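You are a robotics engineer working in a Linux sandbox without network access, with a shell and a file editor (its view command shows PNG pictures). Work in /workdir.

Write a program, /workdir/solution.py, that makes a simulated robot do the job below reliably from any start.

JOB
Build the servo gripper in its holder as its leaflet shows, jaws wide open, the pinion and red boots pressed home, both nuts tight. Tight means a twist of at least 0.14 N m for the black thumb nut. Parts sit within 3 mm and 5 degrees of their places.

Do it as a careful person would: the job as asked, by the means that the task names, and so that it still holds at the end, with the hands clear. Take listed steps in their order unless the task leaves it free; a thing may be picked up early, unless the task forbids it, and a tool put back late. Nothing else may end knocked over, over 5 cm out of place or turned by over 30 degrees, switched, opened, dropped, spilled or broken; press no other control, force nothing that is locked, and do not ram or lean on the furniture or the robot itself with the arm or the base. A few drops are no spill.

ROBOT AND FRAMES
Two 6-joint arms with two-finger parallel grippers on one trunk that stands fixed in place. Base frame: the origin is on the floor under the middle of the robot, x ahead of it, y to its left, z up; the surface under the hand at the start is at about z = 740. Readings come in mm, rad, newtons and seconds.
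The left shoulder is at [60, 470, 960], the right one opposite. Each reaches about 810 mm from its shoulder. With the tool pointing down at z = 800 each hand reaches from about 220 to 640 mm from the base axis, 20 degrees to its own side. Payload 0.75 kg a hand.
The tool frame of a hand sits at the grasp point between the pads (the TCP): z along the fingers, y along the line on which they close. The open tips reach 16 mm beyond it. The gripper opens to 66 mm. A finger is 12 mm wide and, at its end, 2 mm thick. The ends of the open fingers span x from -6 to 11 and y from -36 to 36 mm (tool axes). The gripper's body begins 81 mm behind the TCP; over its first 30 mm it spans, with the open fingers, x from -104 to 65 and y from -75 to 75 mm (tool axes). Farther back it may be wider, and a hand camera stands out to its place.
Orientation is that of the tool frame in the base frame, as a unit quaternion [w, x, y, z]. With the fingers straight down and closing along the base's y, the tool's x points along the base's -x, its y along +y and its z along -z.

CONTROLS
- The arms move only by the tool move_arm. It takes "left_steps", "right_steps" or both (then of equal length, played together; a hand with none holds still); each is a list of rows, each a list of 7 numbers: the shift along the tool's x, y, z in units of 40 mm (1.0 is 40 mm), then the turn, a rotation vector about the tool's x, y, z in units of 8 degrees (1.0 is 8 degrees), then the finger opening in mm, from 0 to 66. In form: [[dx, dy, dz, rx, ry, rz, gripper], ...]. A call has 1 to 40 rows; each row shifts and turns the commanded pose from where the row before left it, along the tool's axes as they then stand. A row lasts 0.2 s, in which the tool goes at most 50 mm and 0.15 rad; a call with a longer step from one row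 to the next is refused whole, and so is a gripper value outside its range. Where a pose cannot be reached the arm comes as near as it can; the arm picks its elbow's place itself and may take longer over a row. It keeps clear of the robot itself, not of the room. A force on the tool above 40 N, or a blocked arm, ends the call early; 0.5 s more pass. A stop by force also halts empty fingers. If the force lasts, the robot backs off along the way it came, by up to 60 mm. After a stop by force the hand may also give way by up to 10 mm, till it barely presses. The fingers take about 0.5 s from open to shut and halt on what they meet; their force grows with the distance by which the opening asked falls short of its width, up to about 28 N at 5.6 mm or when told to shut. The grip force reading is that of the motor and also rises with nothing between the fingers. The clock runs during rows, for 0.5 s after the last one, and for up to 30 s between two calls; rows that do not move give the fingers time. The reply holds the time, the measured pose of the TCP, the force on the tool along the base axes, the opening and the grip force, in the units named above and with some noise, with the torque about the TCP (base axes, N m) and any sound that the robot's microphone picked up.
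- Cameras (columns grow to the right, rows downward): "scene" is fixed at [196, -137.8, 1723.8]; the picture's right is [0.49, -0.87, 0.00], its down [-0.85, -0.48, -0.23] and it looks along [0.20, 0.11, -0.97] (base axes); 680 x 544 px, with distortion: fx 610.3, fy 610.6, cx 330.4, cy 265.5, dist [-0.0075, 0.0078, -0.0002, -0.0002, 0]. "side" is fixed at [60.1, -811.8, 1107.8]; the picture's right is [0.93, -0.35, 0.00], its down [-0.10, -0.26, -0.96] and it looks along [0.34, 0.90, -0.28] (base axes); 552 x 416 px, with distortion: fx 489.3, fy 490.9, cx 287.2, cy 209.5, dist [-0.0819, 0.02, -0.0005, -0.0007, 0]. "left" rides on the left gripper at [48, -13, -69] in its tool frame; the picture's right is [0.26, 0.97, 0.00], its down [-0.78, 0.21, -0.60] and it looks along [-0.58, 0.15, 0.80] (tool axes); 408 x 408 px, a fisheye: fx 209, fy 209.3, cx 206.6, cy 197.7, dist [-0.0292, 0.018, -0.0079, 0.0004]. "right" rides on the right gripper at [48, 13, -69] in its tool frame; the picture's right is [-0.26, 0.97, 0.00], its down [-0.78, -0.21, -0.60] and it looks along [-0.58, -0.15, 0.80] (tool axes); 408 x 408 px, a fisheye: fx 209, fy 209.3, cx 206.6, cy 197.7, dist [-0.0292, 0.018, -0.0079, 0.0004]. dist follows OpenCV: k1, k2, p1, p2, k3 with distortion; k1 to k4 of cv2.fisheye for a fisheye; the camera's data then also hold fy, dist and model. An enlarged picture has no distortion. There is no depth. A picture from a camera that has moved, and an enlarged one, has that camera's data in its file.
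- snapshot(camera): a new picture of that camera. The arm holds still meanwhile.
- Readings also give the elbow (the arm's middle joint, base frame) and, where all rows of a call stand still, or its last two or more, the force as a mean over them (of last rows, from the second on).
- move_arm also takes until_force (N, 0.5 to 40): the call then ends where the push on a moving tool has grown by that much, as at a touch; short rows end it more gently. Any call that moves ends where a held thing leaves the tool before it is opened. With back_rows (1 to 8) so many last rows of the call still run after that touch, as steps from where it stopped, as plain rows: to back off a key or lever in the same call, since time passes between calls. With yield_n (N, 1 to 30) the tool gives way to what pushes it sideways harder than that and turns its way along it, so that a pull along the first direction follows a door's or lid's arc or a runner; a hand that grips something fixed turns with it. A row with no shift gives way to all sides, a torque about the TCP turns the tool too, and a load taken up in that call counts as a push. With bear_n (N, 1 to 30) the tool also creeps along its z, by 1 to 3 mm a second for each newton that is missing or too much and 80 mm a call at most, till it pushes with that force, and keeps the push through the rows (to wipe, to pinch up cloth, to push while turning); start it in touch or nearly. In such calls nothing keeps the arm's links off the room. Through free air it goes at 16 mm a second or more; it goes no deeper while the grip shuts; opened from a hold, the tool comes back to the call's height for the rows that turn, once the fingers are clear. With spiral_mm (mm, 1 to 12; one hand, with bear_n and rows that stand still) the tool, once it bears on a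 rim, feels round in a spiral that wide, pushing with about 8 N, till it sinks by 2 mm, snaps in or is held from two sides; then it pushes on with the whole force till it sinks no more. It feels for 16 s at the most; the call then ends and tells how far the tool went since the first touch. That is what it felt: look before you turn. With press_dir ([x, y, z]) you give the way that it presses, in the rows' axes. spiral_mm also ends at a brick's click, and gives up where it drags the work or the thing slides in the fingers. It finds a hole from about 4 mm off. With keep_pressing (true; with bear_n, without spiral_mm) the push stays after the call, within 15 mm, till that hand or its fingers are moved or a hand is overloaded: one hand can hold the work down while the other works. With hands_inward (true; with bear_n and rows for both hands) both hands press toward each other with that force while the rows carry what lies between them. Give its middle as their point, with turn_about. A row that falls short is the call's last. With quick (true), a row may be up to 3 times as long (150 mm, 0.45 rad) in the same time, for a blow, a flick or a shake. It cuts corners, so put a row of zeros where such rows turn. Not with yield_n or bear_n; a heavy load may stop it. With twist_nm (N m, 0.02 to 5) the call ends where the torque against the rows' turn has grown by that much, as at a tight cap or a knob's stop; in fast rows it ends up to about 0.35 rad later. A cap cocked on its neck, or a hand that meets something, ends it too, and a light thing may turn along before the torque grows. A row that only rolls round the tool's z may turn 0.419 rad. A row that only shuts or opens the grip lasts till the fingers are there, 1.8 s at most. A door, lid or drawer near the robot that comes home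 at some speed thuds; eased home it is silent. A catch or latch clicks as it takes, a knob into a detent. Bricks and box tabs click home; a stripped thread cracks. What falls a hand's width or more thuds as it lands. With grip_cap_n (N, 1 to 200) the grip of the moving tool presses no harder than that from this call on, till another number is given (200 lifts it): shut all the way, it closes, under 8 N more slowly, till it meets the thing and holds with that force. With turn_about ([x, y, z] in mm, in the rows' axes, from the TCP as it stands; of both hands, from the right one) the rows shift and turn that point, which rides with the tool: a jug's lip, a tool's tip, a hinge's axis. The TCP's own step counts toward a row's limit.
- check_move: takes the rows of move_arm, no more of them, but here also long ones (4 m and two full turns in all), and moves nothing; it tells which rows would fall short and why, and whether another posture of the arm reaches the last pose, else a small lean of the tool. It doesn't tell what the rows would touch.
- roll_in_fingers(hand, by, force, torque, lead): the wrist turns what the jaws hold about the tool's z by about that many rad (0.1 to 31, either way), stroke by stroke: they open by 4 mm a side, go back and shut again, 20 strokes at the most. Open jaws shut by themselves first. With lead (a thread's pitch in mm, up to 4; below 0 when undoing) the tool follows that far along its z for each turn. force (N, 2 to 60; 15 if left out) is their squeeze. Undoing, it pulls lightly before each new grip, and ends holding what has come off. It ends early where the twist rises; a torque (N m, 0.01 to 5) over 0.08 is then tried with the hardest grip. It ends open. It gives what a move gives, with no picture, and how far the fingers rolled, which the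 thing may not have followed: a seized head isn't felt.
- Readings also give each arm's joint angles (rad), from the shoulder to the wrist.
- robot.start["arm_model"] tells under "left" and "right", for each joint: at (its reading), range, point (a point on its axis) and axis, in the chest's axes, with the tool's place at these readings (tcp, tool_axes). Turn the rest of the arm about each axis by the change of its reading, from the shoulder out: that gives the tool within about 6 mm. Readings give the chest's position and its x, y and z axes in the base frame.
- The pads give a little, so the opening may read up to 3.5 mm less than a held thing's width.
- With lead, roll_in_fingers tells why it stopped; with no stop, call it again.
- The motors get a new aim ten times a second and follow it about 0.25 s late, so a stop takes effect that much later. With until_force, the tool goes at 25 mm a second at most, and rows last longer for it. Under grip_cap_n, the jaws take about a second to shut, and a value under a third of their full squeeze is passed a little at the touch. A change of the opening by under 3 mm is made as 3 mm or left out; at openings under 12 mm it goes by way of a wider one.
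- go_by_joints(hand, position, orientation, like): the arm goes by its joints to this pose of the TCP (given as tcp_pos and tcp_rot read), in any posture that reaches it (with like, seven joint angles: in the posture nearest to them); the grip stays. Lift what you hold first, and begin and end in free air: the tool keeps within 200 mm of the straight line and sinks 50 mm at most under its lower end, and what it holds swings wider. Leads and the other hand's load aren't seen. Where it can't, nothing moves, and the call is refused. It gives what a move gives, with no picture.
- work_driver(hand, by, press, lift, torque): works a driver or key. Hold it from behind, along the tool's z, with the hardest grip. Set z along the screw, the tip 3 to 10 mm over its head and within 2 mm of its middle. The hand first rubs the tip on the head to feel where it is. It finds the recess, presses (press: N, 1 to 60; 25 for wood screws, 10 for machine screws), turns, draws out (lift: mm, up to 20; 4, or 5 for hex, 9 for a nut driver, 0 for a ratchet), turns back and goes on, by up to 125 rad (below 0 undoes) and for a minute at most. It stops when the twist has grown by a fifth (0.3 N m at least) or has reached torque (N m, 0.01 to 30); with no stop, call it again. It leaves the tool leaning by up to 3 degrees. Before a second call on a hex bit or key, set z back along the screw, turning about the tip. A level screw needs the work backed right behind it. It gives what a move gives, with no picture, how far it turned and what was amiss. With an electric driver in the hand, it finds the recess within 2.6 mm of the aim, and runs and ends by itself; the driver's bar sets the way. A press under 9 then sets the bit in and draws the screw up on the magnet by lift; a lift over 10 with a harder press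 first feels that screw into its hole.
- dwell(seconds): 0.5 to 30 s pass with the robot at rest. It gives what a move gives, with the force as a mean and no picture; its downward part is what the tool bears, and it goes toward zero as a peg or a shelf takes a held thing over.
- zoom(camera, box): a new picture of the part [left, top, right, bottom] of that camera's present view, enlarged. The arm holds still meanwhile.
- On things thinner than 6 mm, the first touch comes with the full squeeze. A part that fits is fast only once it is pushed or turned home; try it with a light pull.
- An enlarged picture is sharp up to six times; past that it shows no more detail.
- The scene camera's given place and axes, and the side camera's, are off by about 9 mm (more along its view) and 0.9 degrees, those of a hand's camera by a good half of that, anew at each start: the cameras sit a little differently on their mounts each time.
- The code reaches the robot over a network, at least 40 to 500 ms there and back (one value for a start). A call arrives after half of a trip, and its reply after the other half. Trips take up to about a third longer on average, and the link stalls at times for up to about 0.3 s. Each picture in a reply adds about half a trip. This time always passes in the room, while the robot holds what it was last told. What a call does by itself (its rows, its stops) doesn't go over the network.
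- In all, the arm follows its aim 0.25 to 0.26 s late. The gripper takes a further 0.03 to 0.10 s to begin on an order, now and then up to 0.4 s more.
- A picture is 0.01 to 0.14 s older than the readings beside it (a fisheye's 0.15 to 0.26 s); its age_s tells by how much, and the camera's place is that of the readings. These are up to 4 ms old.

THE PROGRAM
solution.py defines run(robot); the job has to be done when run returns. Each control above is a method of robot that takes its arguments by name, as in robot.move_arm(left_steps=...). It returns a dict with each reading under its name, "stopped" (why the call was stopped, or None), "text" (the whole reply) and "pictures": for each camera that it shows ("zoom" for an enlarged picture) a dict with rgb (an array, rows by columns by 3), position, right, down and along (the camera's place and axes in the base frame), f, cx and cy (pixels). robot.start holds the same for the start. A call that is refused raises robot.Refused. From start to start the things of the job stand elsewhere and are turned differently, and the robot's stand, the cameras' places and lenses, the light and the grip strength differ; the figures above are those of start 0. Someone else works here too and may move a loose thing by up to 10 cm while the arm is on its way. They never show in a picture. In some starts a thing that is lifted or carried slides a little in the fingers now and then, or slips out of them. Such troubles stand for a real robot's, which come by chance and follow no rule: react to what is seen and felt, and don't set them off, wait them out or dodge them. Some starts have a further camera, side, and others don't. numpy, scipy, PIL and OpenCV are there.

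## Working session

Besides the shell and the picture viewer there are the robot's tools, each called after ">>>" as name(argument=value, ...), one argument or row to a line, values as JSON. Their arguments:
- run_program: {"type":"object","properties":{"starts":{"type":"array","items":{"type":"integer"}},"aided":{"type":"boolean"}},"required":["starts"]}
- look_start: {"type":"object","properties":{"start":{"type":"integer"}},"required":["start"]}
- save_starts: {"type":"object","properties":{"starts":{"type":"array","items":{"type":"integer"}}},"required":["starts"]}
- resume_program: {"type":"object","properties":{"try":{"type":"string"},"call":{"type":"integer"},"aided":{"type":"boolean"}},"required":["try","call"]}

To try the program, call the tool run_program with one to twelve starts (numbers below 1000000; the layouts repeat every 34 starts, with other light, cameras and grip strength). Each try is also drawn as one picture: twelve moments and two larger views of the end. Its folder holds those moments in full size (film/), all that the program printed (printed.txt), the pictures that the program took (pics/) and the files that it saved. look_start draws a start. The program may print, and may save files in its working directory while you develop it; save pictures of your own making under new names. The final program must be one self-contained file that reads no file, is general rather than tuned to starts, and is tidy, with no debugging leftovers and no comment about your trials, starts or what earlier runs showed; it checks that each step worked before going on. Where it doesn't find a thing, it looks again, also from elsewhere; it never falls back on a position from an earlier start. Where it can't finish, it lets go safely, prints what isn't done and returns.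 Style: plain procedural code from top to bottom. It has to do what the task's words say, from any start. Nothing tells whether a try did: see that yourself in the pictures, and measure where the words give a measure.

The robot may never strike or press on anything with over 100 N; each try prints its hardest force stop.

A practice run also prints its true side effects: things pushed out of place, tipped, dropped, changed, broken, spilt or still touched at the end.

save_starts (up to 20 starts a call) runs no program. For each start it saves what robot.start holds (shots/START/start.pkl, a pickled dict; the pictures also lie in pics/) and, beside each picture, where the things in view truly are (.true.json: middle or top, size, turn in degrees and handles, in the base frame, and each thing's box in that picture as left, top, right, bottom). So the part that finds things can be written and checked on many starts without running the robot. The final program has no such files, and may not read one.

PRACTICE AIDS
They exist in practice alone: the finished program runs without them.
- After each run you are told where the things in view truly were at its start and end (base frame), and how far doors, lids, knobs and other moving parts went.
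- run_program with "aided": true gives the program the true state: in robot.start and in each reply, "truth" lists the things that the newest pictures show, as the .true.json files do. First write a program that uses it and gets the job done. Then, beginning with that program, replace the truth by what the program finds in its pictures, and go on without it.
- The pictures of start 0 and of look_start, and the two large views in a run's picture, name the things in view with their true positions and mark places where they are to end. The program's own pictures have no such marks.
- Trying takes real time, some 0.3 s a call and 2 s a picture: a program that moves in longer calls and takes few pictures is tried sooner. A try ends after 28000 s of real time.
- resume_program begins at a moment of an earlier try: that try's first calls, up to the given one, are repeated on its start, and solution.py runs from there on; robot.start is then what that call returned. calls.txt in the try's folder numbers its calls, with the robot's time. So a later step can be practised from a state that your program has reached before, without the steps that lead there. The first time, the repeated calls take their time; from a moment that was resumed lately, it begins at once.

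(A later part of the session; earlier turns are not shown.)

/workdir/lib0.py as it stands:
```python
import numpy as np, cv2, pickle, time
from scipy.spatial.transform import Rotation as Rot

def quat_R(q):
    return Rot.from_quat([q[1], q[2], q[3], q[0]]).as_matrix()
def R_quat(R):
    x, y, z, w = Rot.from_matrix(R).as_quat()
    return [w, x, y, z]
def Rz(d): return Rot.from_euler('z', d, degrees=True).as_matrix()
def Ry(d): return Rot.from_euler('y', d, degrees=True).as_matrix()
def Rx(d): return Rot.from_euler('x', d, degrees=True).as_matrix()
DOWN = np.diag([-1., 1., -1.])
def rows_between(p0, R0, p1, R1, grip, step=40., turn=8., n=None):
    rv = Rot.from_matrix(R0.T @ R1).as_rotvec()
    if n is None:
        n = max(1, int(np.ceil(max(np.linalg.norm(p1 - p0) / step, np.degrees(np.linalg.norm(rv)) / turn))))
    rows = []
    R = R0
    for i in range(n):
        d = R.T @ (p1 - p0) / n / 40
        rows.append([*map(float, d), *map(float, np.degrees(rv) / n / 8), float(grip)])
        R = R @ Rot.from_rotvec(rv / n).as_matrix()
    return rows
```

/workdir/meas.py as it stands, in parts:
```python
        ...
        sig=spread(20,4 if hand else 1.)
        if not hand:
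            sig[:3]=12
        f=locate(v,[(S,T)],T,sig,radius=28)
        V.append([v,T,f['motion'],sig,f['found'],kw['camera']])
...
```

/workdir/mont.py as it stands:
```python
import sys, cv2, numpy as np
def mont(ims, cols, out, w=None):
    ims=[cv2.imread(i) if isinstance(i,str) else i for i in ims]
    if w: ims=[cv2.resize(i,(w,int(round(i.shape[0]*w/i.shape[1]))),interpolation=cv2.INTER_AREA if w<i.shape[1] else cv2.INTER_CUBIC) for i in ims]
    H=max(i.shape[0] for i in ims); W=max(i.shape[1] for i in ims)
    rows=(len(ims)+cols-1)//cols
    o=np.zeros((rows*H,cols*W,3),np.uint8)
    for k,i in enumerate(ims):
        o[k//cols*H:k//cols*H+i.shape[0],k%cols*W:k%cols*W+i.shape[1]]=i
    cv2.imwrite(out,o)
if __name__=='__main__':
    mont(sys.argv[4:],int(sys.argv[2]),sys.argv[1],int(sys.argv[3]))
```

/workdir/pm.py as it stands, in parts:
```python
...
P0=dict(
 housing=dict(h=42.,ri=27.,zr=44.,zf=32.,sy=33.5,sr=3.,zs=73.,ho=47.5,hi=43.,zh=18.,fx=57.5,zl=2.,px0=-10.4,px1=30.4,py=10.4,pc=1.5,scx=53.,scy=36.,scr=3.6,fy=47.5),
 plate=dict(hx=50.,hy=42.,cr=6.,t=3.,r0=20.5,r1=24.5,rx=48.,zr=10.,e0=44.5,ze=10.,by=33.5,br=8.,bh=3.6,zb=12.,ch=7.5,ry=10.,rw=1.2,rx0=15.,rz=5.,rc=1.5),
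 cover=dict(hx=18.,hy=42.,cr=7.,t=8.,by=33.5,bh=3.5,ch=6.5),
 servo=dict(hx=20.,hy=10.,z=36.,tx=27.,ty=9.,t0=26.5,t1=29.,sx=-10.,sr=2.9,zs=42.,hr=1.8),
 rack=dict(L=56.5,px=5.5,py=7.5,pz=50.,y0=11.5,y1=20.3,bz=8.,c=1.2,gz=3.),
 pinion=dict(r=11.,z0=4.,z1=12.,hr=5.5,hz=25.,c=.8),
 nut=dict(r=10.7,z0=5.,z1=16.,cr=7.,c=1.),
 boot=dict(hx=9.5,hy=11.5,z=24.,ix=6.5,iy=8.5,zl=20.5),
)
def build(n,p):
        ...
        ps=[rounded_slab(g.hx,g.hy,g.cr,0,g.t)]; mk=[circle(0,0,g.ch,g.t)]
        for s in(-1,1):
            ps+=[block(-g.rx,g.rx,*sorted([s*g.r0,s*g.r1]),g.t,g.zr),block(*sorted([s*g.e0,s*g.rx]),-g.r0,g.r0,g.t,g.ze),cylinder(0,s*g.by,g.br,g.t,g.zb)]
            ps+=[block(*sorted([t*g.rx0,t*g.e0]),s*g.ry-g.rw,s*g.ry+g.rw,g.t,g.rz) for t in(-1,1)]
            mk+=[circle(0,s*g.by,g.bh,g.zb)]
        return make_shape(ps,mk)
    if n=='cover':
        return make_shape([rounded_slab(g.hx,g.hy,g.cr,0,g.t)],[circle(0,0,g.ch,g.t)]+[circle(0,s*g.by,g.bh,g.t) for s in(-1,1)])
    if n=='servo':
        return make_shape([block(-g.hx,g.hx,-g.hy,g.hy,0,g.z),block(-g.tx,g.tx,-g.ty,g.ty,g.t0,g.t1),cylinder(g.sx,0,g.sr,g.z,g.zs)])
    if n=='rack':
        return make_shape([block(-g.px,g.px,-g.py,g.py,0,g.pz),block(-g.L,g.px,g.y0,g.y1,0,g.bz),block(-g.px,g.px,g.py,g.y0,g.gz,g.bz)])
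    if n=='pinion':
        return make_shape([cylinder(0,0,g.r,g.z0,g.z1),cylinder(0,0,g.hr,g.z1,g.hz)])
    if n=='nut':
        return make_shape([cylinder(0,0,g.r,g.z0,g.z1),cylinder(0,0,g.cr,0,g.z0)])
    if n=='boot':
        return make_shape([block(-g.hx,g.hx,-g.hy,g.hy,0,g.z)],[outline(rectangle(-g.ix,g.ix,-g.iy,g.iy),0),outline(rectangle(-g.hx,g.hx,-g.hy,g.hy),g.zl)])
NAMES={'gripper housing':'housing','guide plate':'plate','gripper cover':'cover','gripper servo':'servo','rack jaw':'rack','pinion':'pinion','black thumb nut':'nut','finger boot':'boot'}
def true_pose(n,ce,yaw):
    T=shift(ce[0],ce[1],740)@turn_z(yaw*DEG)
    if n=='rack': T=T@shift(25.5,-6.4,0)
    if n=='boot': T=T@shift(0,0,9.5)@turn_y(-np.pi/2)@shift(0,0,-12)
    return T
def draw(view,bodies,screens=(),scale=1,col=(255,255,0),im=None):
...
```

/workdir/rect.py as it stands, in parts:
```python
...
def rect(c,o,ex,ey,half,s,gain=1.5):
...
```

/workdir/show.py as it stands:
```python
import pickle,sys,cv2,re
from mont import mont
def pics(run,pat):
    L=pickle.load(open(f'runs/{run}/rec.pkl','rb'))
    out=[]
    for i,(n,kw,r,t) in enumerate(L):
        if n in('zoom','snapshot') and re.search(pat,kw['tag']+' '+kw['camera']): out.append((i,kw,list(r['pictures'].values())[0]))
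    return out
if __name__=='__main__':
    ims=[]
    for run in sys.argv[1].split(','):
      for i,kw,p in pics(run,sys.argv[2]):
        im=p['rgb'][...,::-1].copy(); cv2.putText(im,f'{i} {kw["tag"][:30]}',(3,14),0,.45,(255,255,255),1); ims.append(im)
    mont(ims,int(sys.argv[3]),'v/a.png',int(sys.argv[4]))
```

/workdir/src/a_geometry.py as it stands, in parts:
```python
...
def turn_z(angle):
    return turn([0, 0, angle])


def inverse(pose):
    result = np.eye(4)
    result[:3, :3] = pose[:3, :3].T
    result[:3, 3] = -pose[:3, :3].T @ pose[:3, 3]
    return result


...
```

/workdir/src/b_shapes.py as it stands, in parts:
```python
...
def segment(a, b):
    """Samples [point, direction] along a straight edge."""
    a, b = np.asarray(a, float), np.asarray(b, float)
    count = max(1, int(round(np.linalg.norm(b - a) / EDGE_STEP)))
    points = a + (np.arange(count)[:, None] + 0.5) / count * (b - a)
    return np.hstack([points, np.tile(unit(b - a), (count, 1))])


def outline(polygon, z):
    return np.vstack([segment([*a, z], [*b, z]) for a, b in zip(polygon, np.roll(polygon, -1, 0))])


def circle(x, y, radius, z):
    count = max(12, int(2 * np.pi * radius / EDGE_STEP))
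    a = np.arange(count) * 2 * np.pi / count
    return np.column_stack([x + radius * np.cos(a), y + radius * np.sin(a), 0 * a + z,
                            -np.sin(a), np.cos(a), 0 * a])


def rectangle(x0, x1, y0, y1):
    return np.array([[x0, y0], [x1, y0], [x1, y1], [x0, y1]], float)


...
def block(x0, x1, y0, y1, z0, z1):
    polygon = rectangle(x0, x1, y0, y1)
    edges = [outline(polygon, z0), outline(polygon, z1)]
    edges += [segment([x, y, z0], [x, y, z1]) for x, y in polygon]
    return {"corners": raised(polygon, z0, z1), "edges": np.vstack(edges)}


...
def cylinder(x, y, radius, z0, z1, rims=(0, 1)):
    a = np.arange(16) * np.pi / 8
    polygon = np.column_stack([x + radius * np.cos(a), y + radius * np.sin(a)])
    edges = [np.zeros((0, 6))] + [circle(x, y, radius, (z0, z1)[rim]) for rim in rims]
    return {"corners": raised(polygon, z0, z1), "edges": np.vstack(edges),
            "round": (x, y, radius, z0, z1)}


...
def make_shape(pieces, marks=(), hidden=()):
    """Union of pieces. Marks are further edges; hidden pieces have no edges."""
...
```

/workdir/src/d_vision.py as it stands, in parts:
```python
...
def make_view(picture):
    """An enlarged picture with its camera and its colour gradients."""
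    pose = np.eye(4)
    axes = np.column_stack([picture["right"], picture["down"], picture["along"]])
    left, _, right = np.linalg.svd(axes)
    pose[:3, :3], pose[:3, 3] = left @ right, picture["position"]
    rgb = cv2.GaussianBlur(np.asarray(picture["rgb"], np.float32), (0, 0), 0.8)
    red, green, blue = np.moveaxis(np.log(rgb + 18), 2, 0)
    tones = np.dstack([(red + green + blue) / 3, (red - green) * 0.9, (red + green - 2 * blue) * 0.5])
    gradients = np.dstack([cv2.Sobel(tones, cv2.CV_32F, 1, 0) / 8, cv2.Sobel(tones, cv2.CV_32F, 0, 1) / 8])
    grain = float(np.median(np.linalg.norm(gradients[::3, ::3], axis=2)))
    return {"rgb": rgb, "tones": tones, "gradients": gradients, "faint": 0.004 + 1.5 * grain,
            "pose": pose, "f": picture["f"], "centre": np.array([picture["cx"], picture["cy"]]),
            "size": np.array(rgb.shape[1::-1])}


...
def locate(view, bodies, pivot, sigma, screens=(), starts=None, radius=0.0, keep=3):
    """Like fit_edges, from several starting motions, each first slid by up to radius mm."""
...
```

View /workdir/v/a.png

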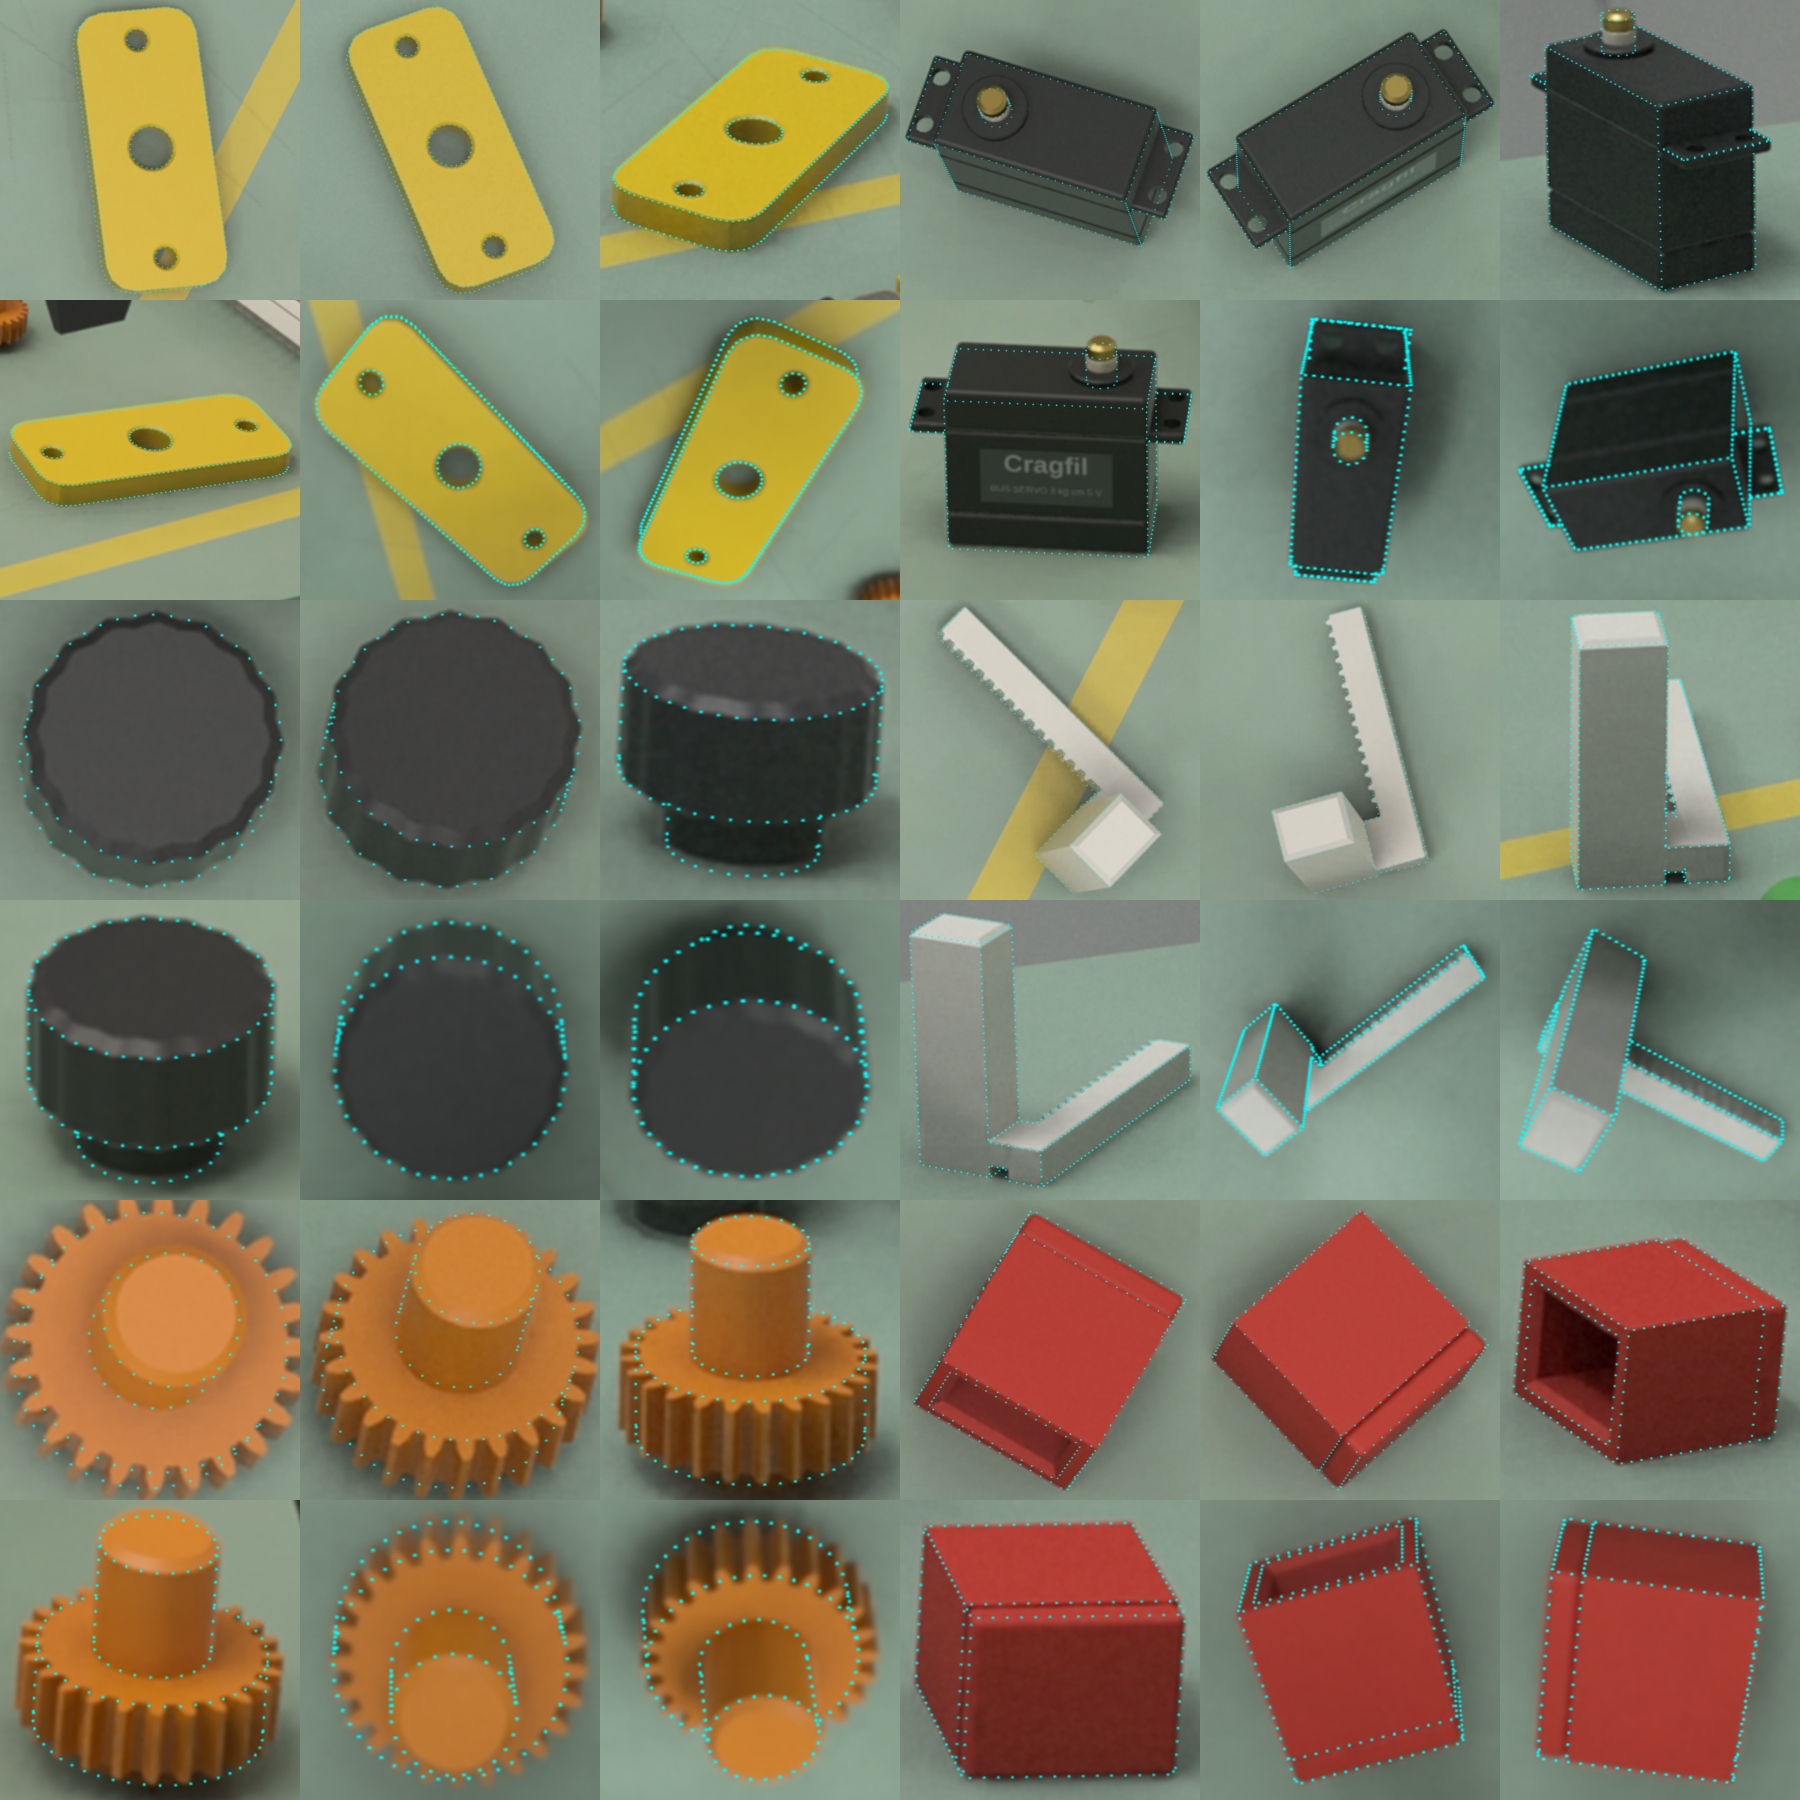

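View /workdir/v/m_plate.png

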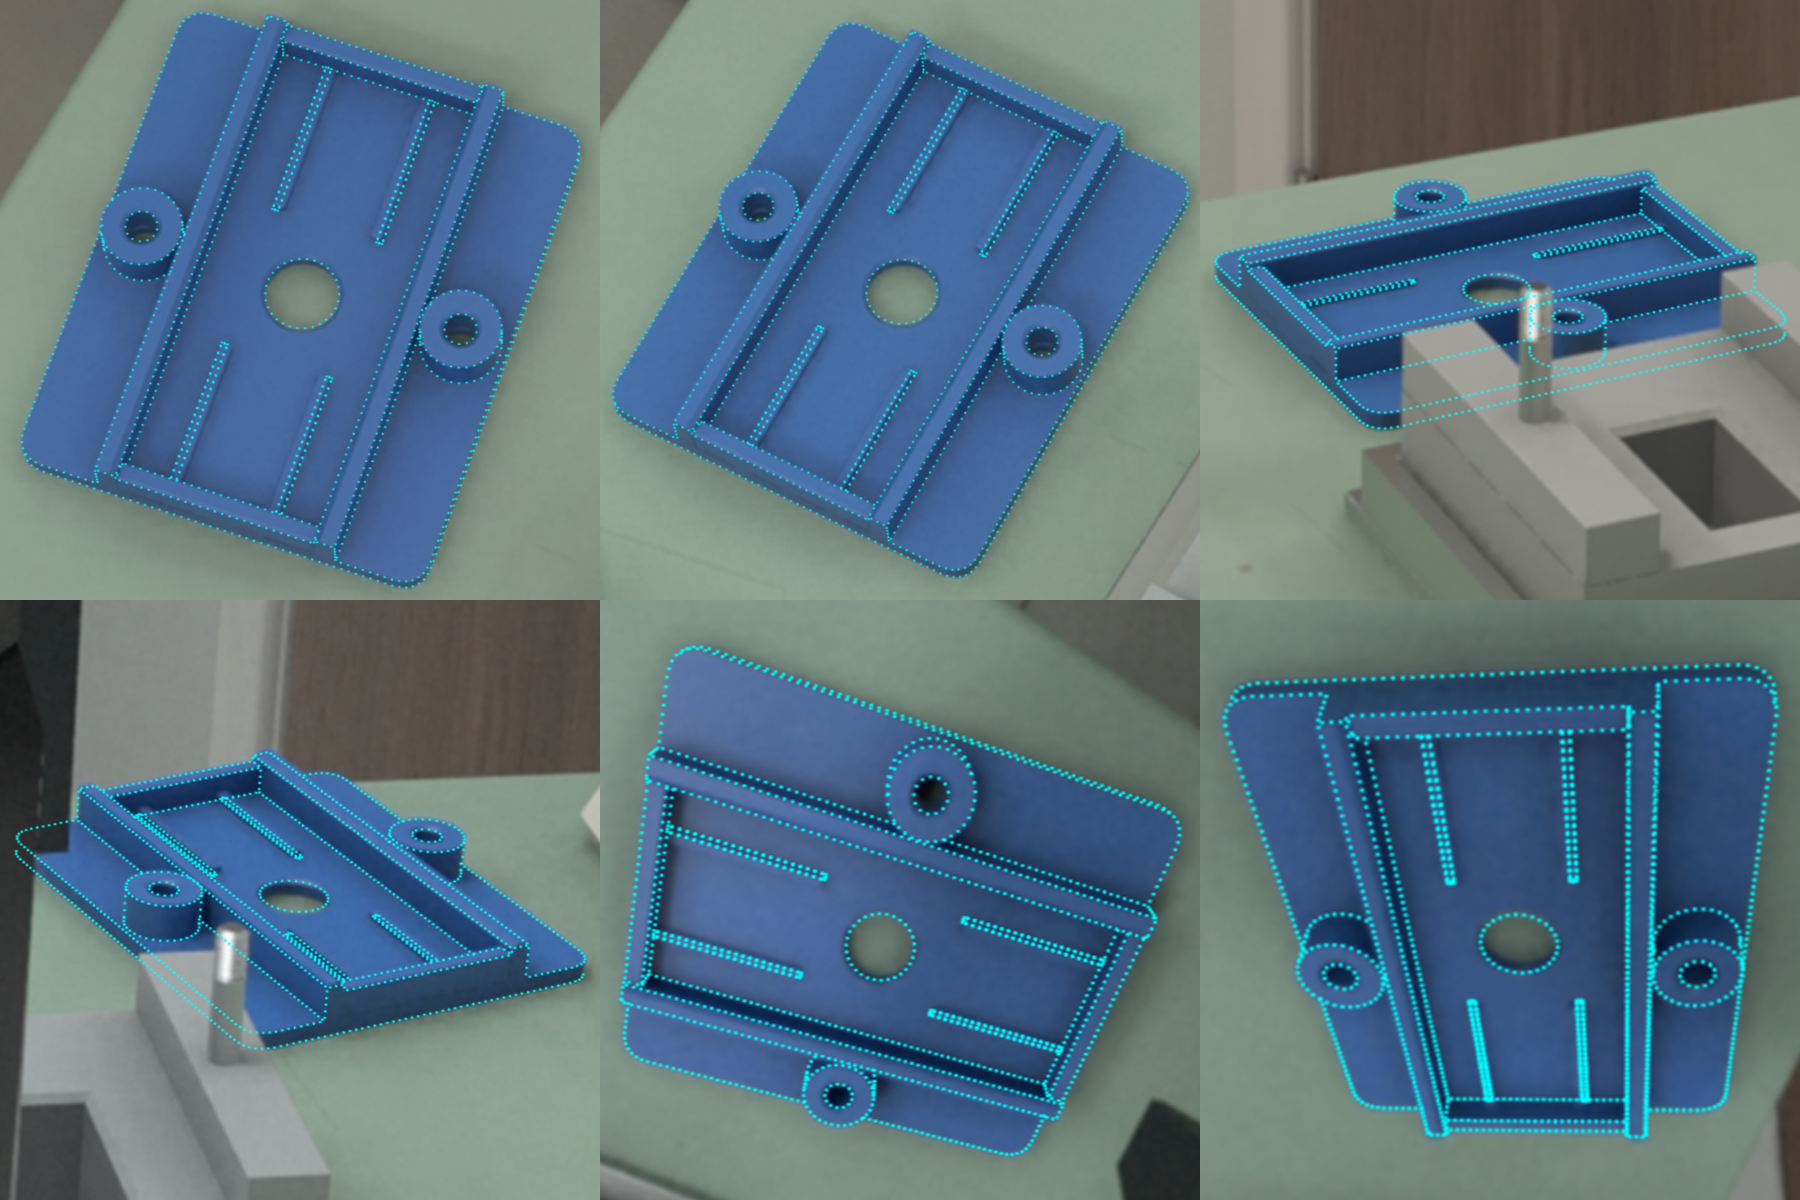

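```bash
cd /workdir; export OMP_NUM_THREADS=1 OPENBLAS_NUM_THREADS=1; python3 - <<'EOF'
import re
s=open('src/d_vision.py').read()
a=s.index('    red, green, blue = np.moveaxis'); b=s.index('    grain =')
s=s[:a]+'''    red, green, blue = np.moveaxis(rgb, 2, 0)
    tones = np.dstack([(red + green + blue) / 3, (red - green) * 0.9, (red + green - 2 * blue) * 0.5])
    level = cv2.GaussianBlur(tones[..., 0], (0, 0), 7)[..., None] + 25
    gradients = np.dstack([cv2.Sobel(tones, cv2.CV_32F, 1, 0), cv2.Sobel(tones, cv2.CV_32F, 0, 1)]) / (8 * level)
'''+s[b:]
s=s.replace('"tones": tones, ','').replace('0.004 + 1.5 * grain','0.003 + 1.5 * grain')
open('src/d_vision.py','w').write(s)
s=open('pm.py').read()
a=s.index("    if n=='servo'"); b=s.index("    if n=='boot':\n        return")
s=s[:a]+'''    if n=='servo':
        return make_shape([block(-g.hx,g.hx,-g.hy,g.hy,0,g.z),block(-g.tx,g.tx,-g.ty,g.ty,g.t0,g.t1),cylinder(g.sx,0,g.sr,g.z+1,g.zs,rims=(1,))],[circle(s*g.hhx,t*g.hhy,g.hr,g.t1) for s in(-1,1) for t in(-1,1)])
    if n=='rack':
        return make_shape([block(-g.px,g.px,-g.py,g.py,0,g.pz-g.c),block(-g.L,g.px,g.y0,g.y1,0,g.bz),block(-g.px,g.px,g.py,g.y0,g.gz,g.bz)],[outline(rectangle(g.c2-g.px,g.px-g.c2,g.c2-g.py,g.py-g.c2),g.pz)])
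    if n=='pinion':
        mk=[]
        for k in range(24):
            for s in(-1,1):
                a=k*np.pi/12
                p0=np.array([g.rr*np.cos(a+s*g.w0/g.rr),g.rr*np.sin(a+s*g.w0/g.rr)]); p1=np.array([g.rt*np.cos(a+s*g.w1/g.rt),g.rt*np.sin(a+s*g.w1/g.rt)])
                mk+=[segment([*p0,g.z1],[*p1,g.z1])]
            mk+=[segment([g.rt*np.cos(a),g.rt*np.sin(a),g.z0],[g.rt*np.cos(a),g.rt*np.sin(a),g.z1])[::2]] if 0 else []
        return make_shape([cylinder(0,0,g.r,g.z0,g.z1,rims=(0,)),cylinder(0,0,g.hr,g.z1,g.hz-g.c)],mk+[circle(0,0,g.hr-g.c2,g.hz)])
    if n=='nut':
        return make_shape([cylinder(0,0,g.r,g.z0,g.z1-g.c),cylinder(0,0,g.cr,0,g.z0)],[circle(0,0,g.r-g.c2,g.z1)])
'''+s[b:]
s=s.replace("hr=1.8)","hr=1.8,hhx=24.2,hhy=5.)").replace("rack=dict(L=56.5,px=5.5,py=7.5,pz=50.,y0=11.5,y1=20.3,bz=8.,c=1.2,gz=3.)","rack=dict(L=56.,px=6.,py=8.,pz=50.,y0=11.7,y1=20.1,bz=7.7,c=1.5,c2=1.2,gz=2.5)")
s=s.replace("pinion=dict(r=11.,z0=4.,z1=12.,hr=5.5,hz=25.,c=.8)","pinion=dict(r=11.2,z0=4.,z1=12.5,hr=5.3,hz=25.,c=.8,c2=.8,rr=9.8,rt=11.7,w0=.95,w1=.35)").replace("nut=dict(r=10.7,z0=5.,z1=16.,cr=7.,c=1.)","nut=dict(r=10.7,z0=6.,z1=16.,cr=6.5,c=1.,c2=1.)")
s=s.replace("sy=33.5,","sy=33.,").replace("by=33.5","by=33.").replace("t=3.,r0","t=4.,r0").replace("rx=48.,zr=10.,e0=44.5","rx=50.,zr=11.5,e0=46.5").replace("rz=5.,","rz=5.5,").replace("zr=44.,zf=32.","zr=45.,zf=33.").replace("ho=47.5,hi=43.","ho=48.,hi=43.3").replace("zl=2.,","zl=3.,").replace("ix=6.5,iy=8.5","ix=7.7,iy=9.6")
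open('pm.py','w').write(s)
s=open('meas.py').read()
s=s.replace("f=locate(v,[(S,T)],T,sig,radius=28)","f=locate(v,[(S,T)],T,sig,radius=28,starts=[T@turn_z(a*DEG)@inverse(T) for a in ((0,4,8,12) if n=='pinion' else (0,))])")
s=s.replace("if not hand:\n","if n=='pinion': sig[5]=.2\n        if not hand:\n")
open('meas.py','w').write(s)
EOF
(python3 meas.py cover hy; python3 meas.py servo tx,hr;  python3 meas.py nut z1,r; python3 meas.py plate hx,hy,rc,zb,rx ) > v/o1.txt & (python3 meas.py rack pz; python3 meas.py pinion hz,rt; python3 meas.py boot z; python3 meas.py housing h,zs,pc) > v/o2.txt; wait; grep -h found v/o1.txt v/o2.txt; python3 mont.py v/a.png 2 900 v/m_servo.png v/m_nut.png v/m_rack.png v/m_pinion.png
```

```text
cover found 0.82 hx=18.03, hy=42.00, cr=8.12, t=7.73, by=32.96, bh=3.28, ch=6.55
servo found 0.63 hx=19.89, hy=9.90, z=34.58, tx=27.00, ty=8.87, t0=25.06, t1=27.08, sx=-9.99, sr=2.98, zs=41.50, hr=1.80, hhx=24.42, hhy=5.00
nut found 0.59 r=10.70, z0=5.90, z1=16.00, cr=6.75, c=1.09, c2=1.13
plate found 0.58 hx=50.00, hy=42.00, cr=5.08, t=3.73, r0=20.37, r1=24.59, rx=50.00, zr=11.84, e0=46.54, ze=10.04, by=32.98, br=7.95, bh=3.27, zb=12.00, ch=7.39, ry=10.72, rw=0.37, rx0=14.37, rz=3.87, rc=1.50
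rack found 0.59 L=55.70, px=6.01, py=8.03, pz=50.00, y0=12.10, y1=19.89, bz=7.59, c=1.21, c2=1.18, gz=2.56
pinion found 0.62 r=12.77, z0=5.65, z1=13.11, hr=5.90, hz=25.00, c=0.24, c2=-0.16, rr=9.91, rt=11.70, w0=1.27, w1=0.68
boot found 0.69 hx=9.32, hy=11.45, z=24.00, ix=7.71, iy=9.55, zl=20.37
housing found 0.58 h=42.00, ri=27.10, zr=45.82, zf=33.41, sy=32.97, sr=2.98, zs=73.00, ho=48.03, hi=43.43, zh=18.78, fx=57.44, zl=4.04, px0=-10.25, px1=30.49, py=10.28, pc=1.50, scx=53.53, scy=35.88, scr=3.79, fy=47.66
```

View /workdir/v/a.png

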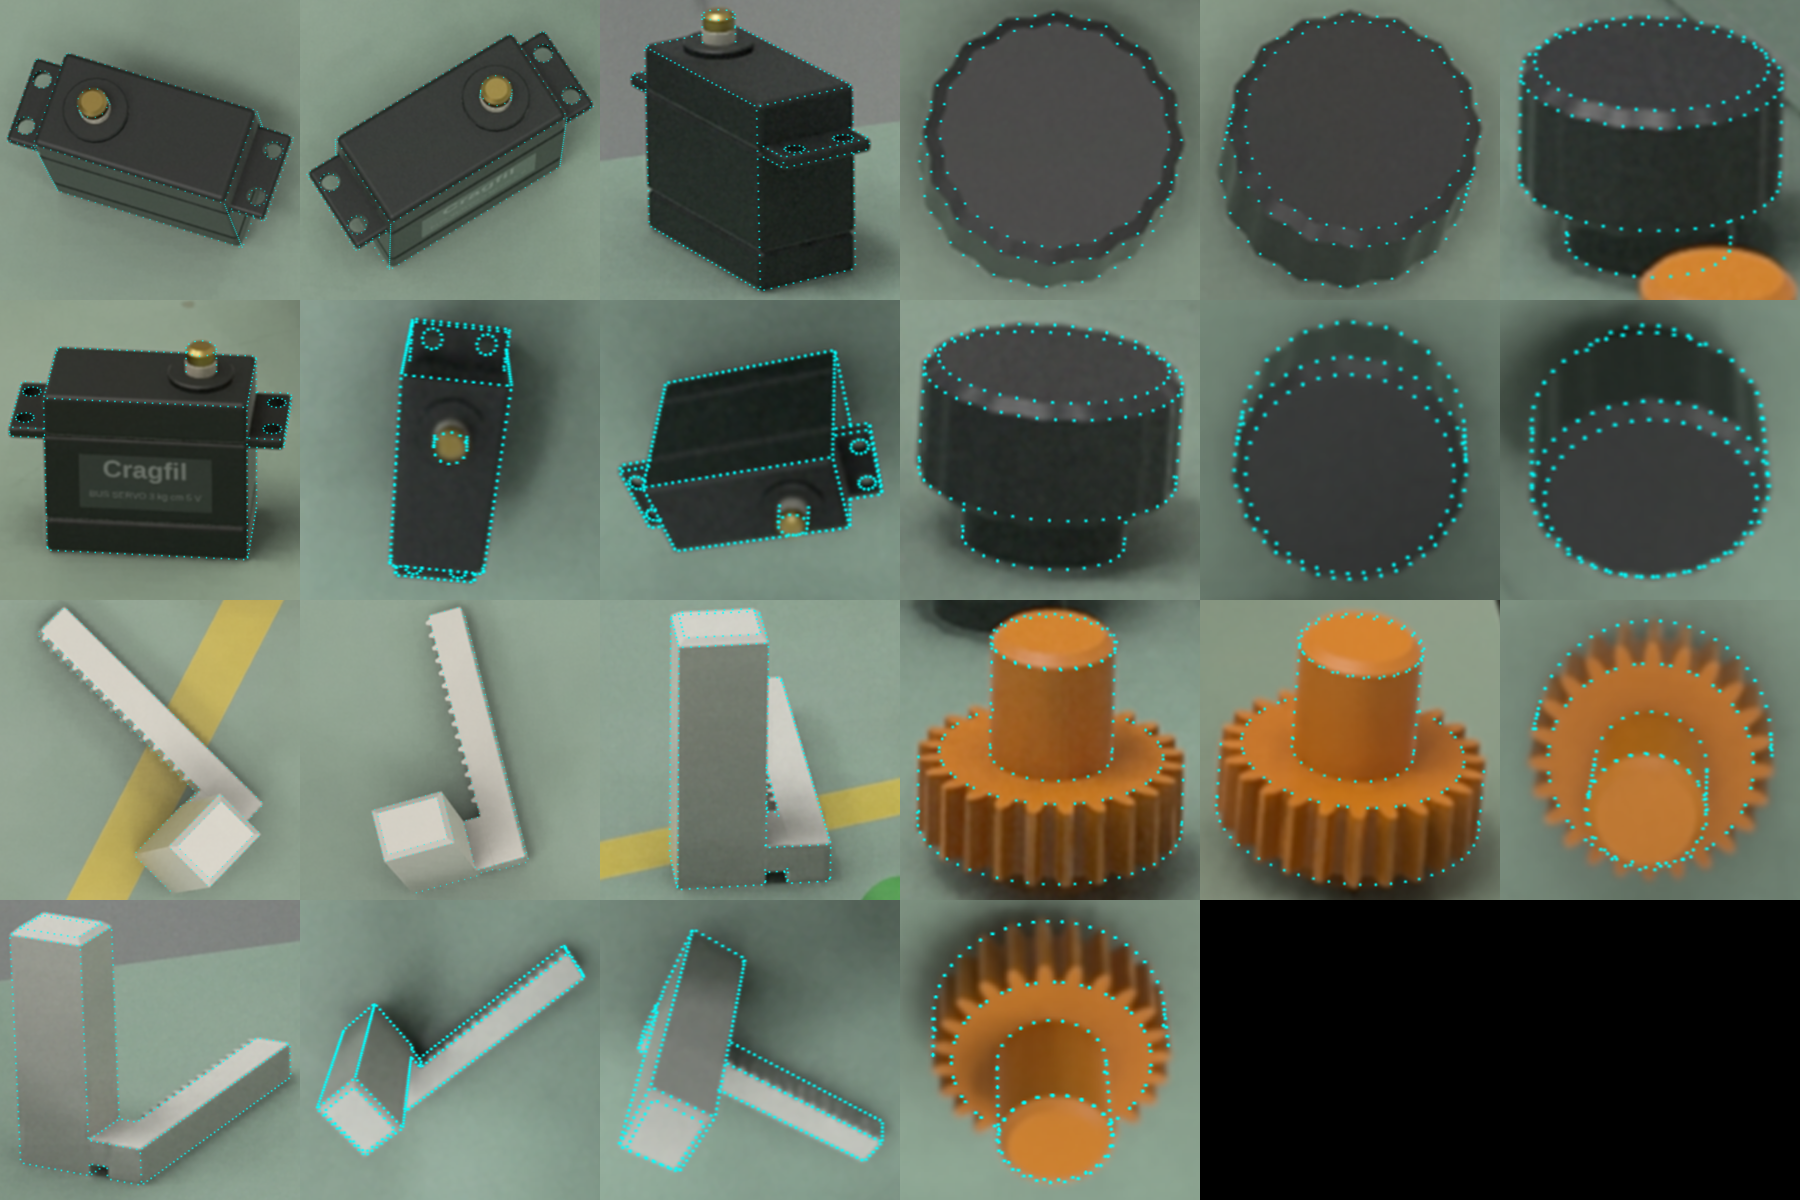

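```bash
cd /workdir; cat > t1.py <<'EOF'
from rect import *
out=[]
for run in('006_start0','006_start8'):
    i,kw,c=pics(run,'pinion.*scene')[0]
    _,ce,yaw=kw['tag'].split('|'); ce=np.array(eval(ce)); R=Rz(float(yaw)); ce[2]=752
    m=(c['rgb'][...,0].astype(int)-c['rgb'][...,1]>40); y,x=np.nonzero(m); s=(abs(x-340)<130)&(abs(y-272)<130); d=c['along']+c['right']*(x[s].mean()-c['cx'])/c['f']+c['down']*(y[s].mean()-c['cy'])/c['f']
    o=c['position']+d*(752-c['position'][2])/d[2]
    out.append(rect(c,o,R[:,0],R[:,1],15,20))
    i,kw,c=pics(run,'pinion.*side')[0]
    m=(c['rgb'][...,0].astype(int)-c['rgb'][...,1]>30)&(c['rgb'][...,1].astype(int)-c['rgb'][...,2]>20); y,x=np.nonzero(m); s=(abs(x-276)<110)&(abs(y-208)<130); d=c['along']+c['right']*(x[s].mean()-c['cx'])/c['f']+c['down']*(y[s].mean()-c['cy'])/c['f']
    d/=np.linalg.norm(d); o=c['position']+d*np.linalg.norm(ce-c['position']); ex=np.cross(d,[0,0,1]); ex/=np.linalg.norm(ex); print(np.degrees(np.arcsin(d[2])))
    out.append(rect(c,o,ex,np.array([0,0,1.]),20,15))
i,kw,c=pics('006_start8','guide.*scene')[0]
_,ce,yaw=kw['tag'].split('|'); ce=np.array(eval(ce)); R=Rz(float(yaw)); ce[2]=745
out.append(rect(c,ce,R[:,0],R[:,1],30,10))
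i,kw,c=pics('006_start14','guide.*scene')[0]
_,ce,yaw=kw['tag'].split('|'); ce=np.array(eval(ce)); R=Rz(float(yaw)); ce[2]=745
out.append(rect(c,ce,R[:,0],R[:,1],30,10))
mont(out,3,'v/a.png')
EOF
python3 t1.py
```

```text
-25.542517209740804
-29.60329901440722/workdir/rect.py:20: SyntaxWarning: invalid escape sequence '\|'
  i,kw,c=pics('006_start0',nm.replace('|','\|')+'.*scene')[0]
```

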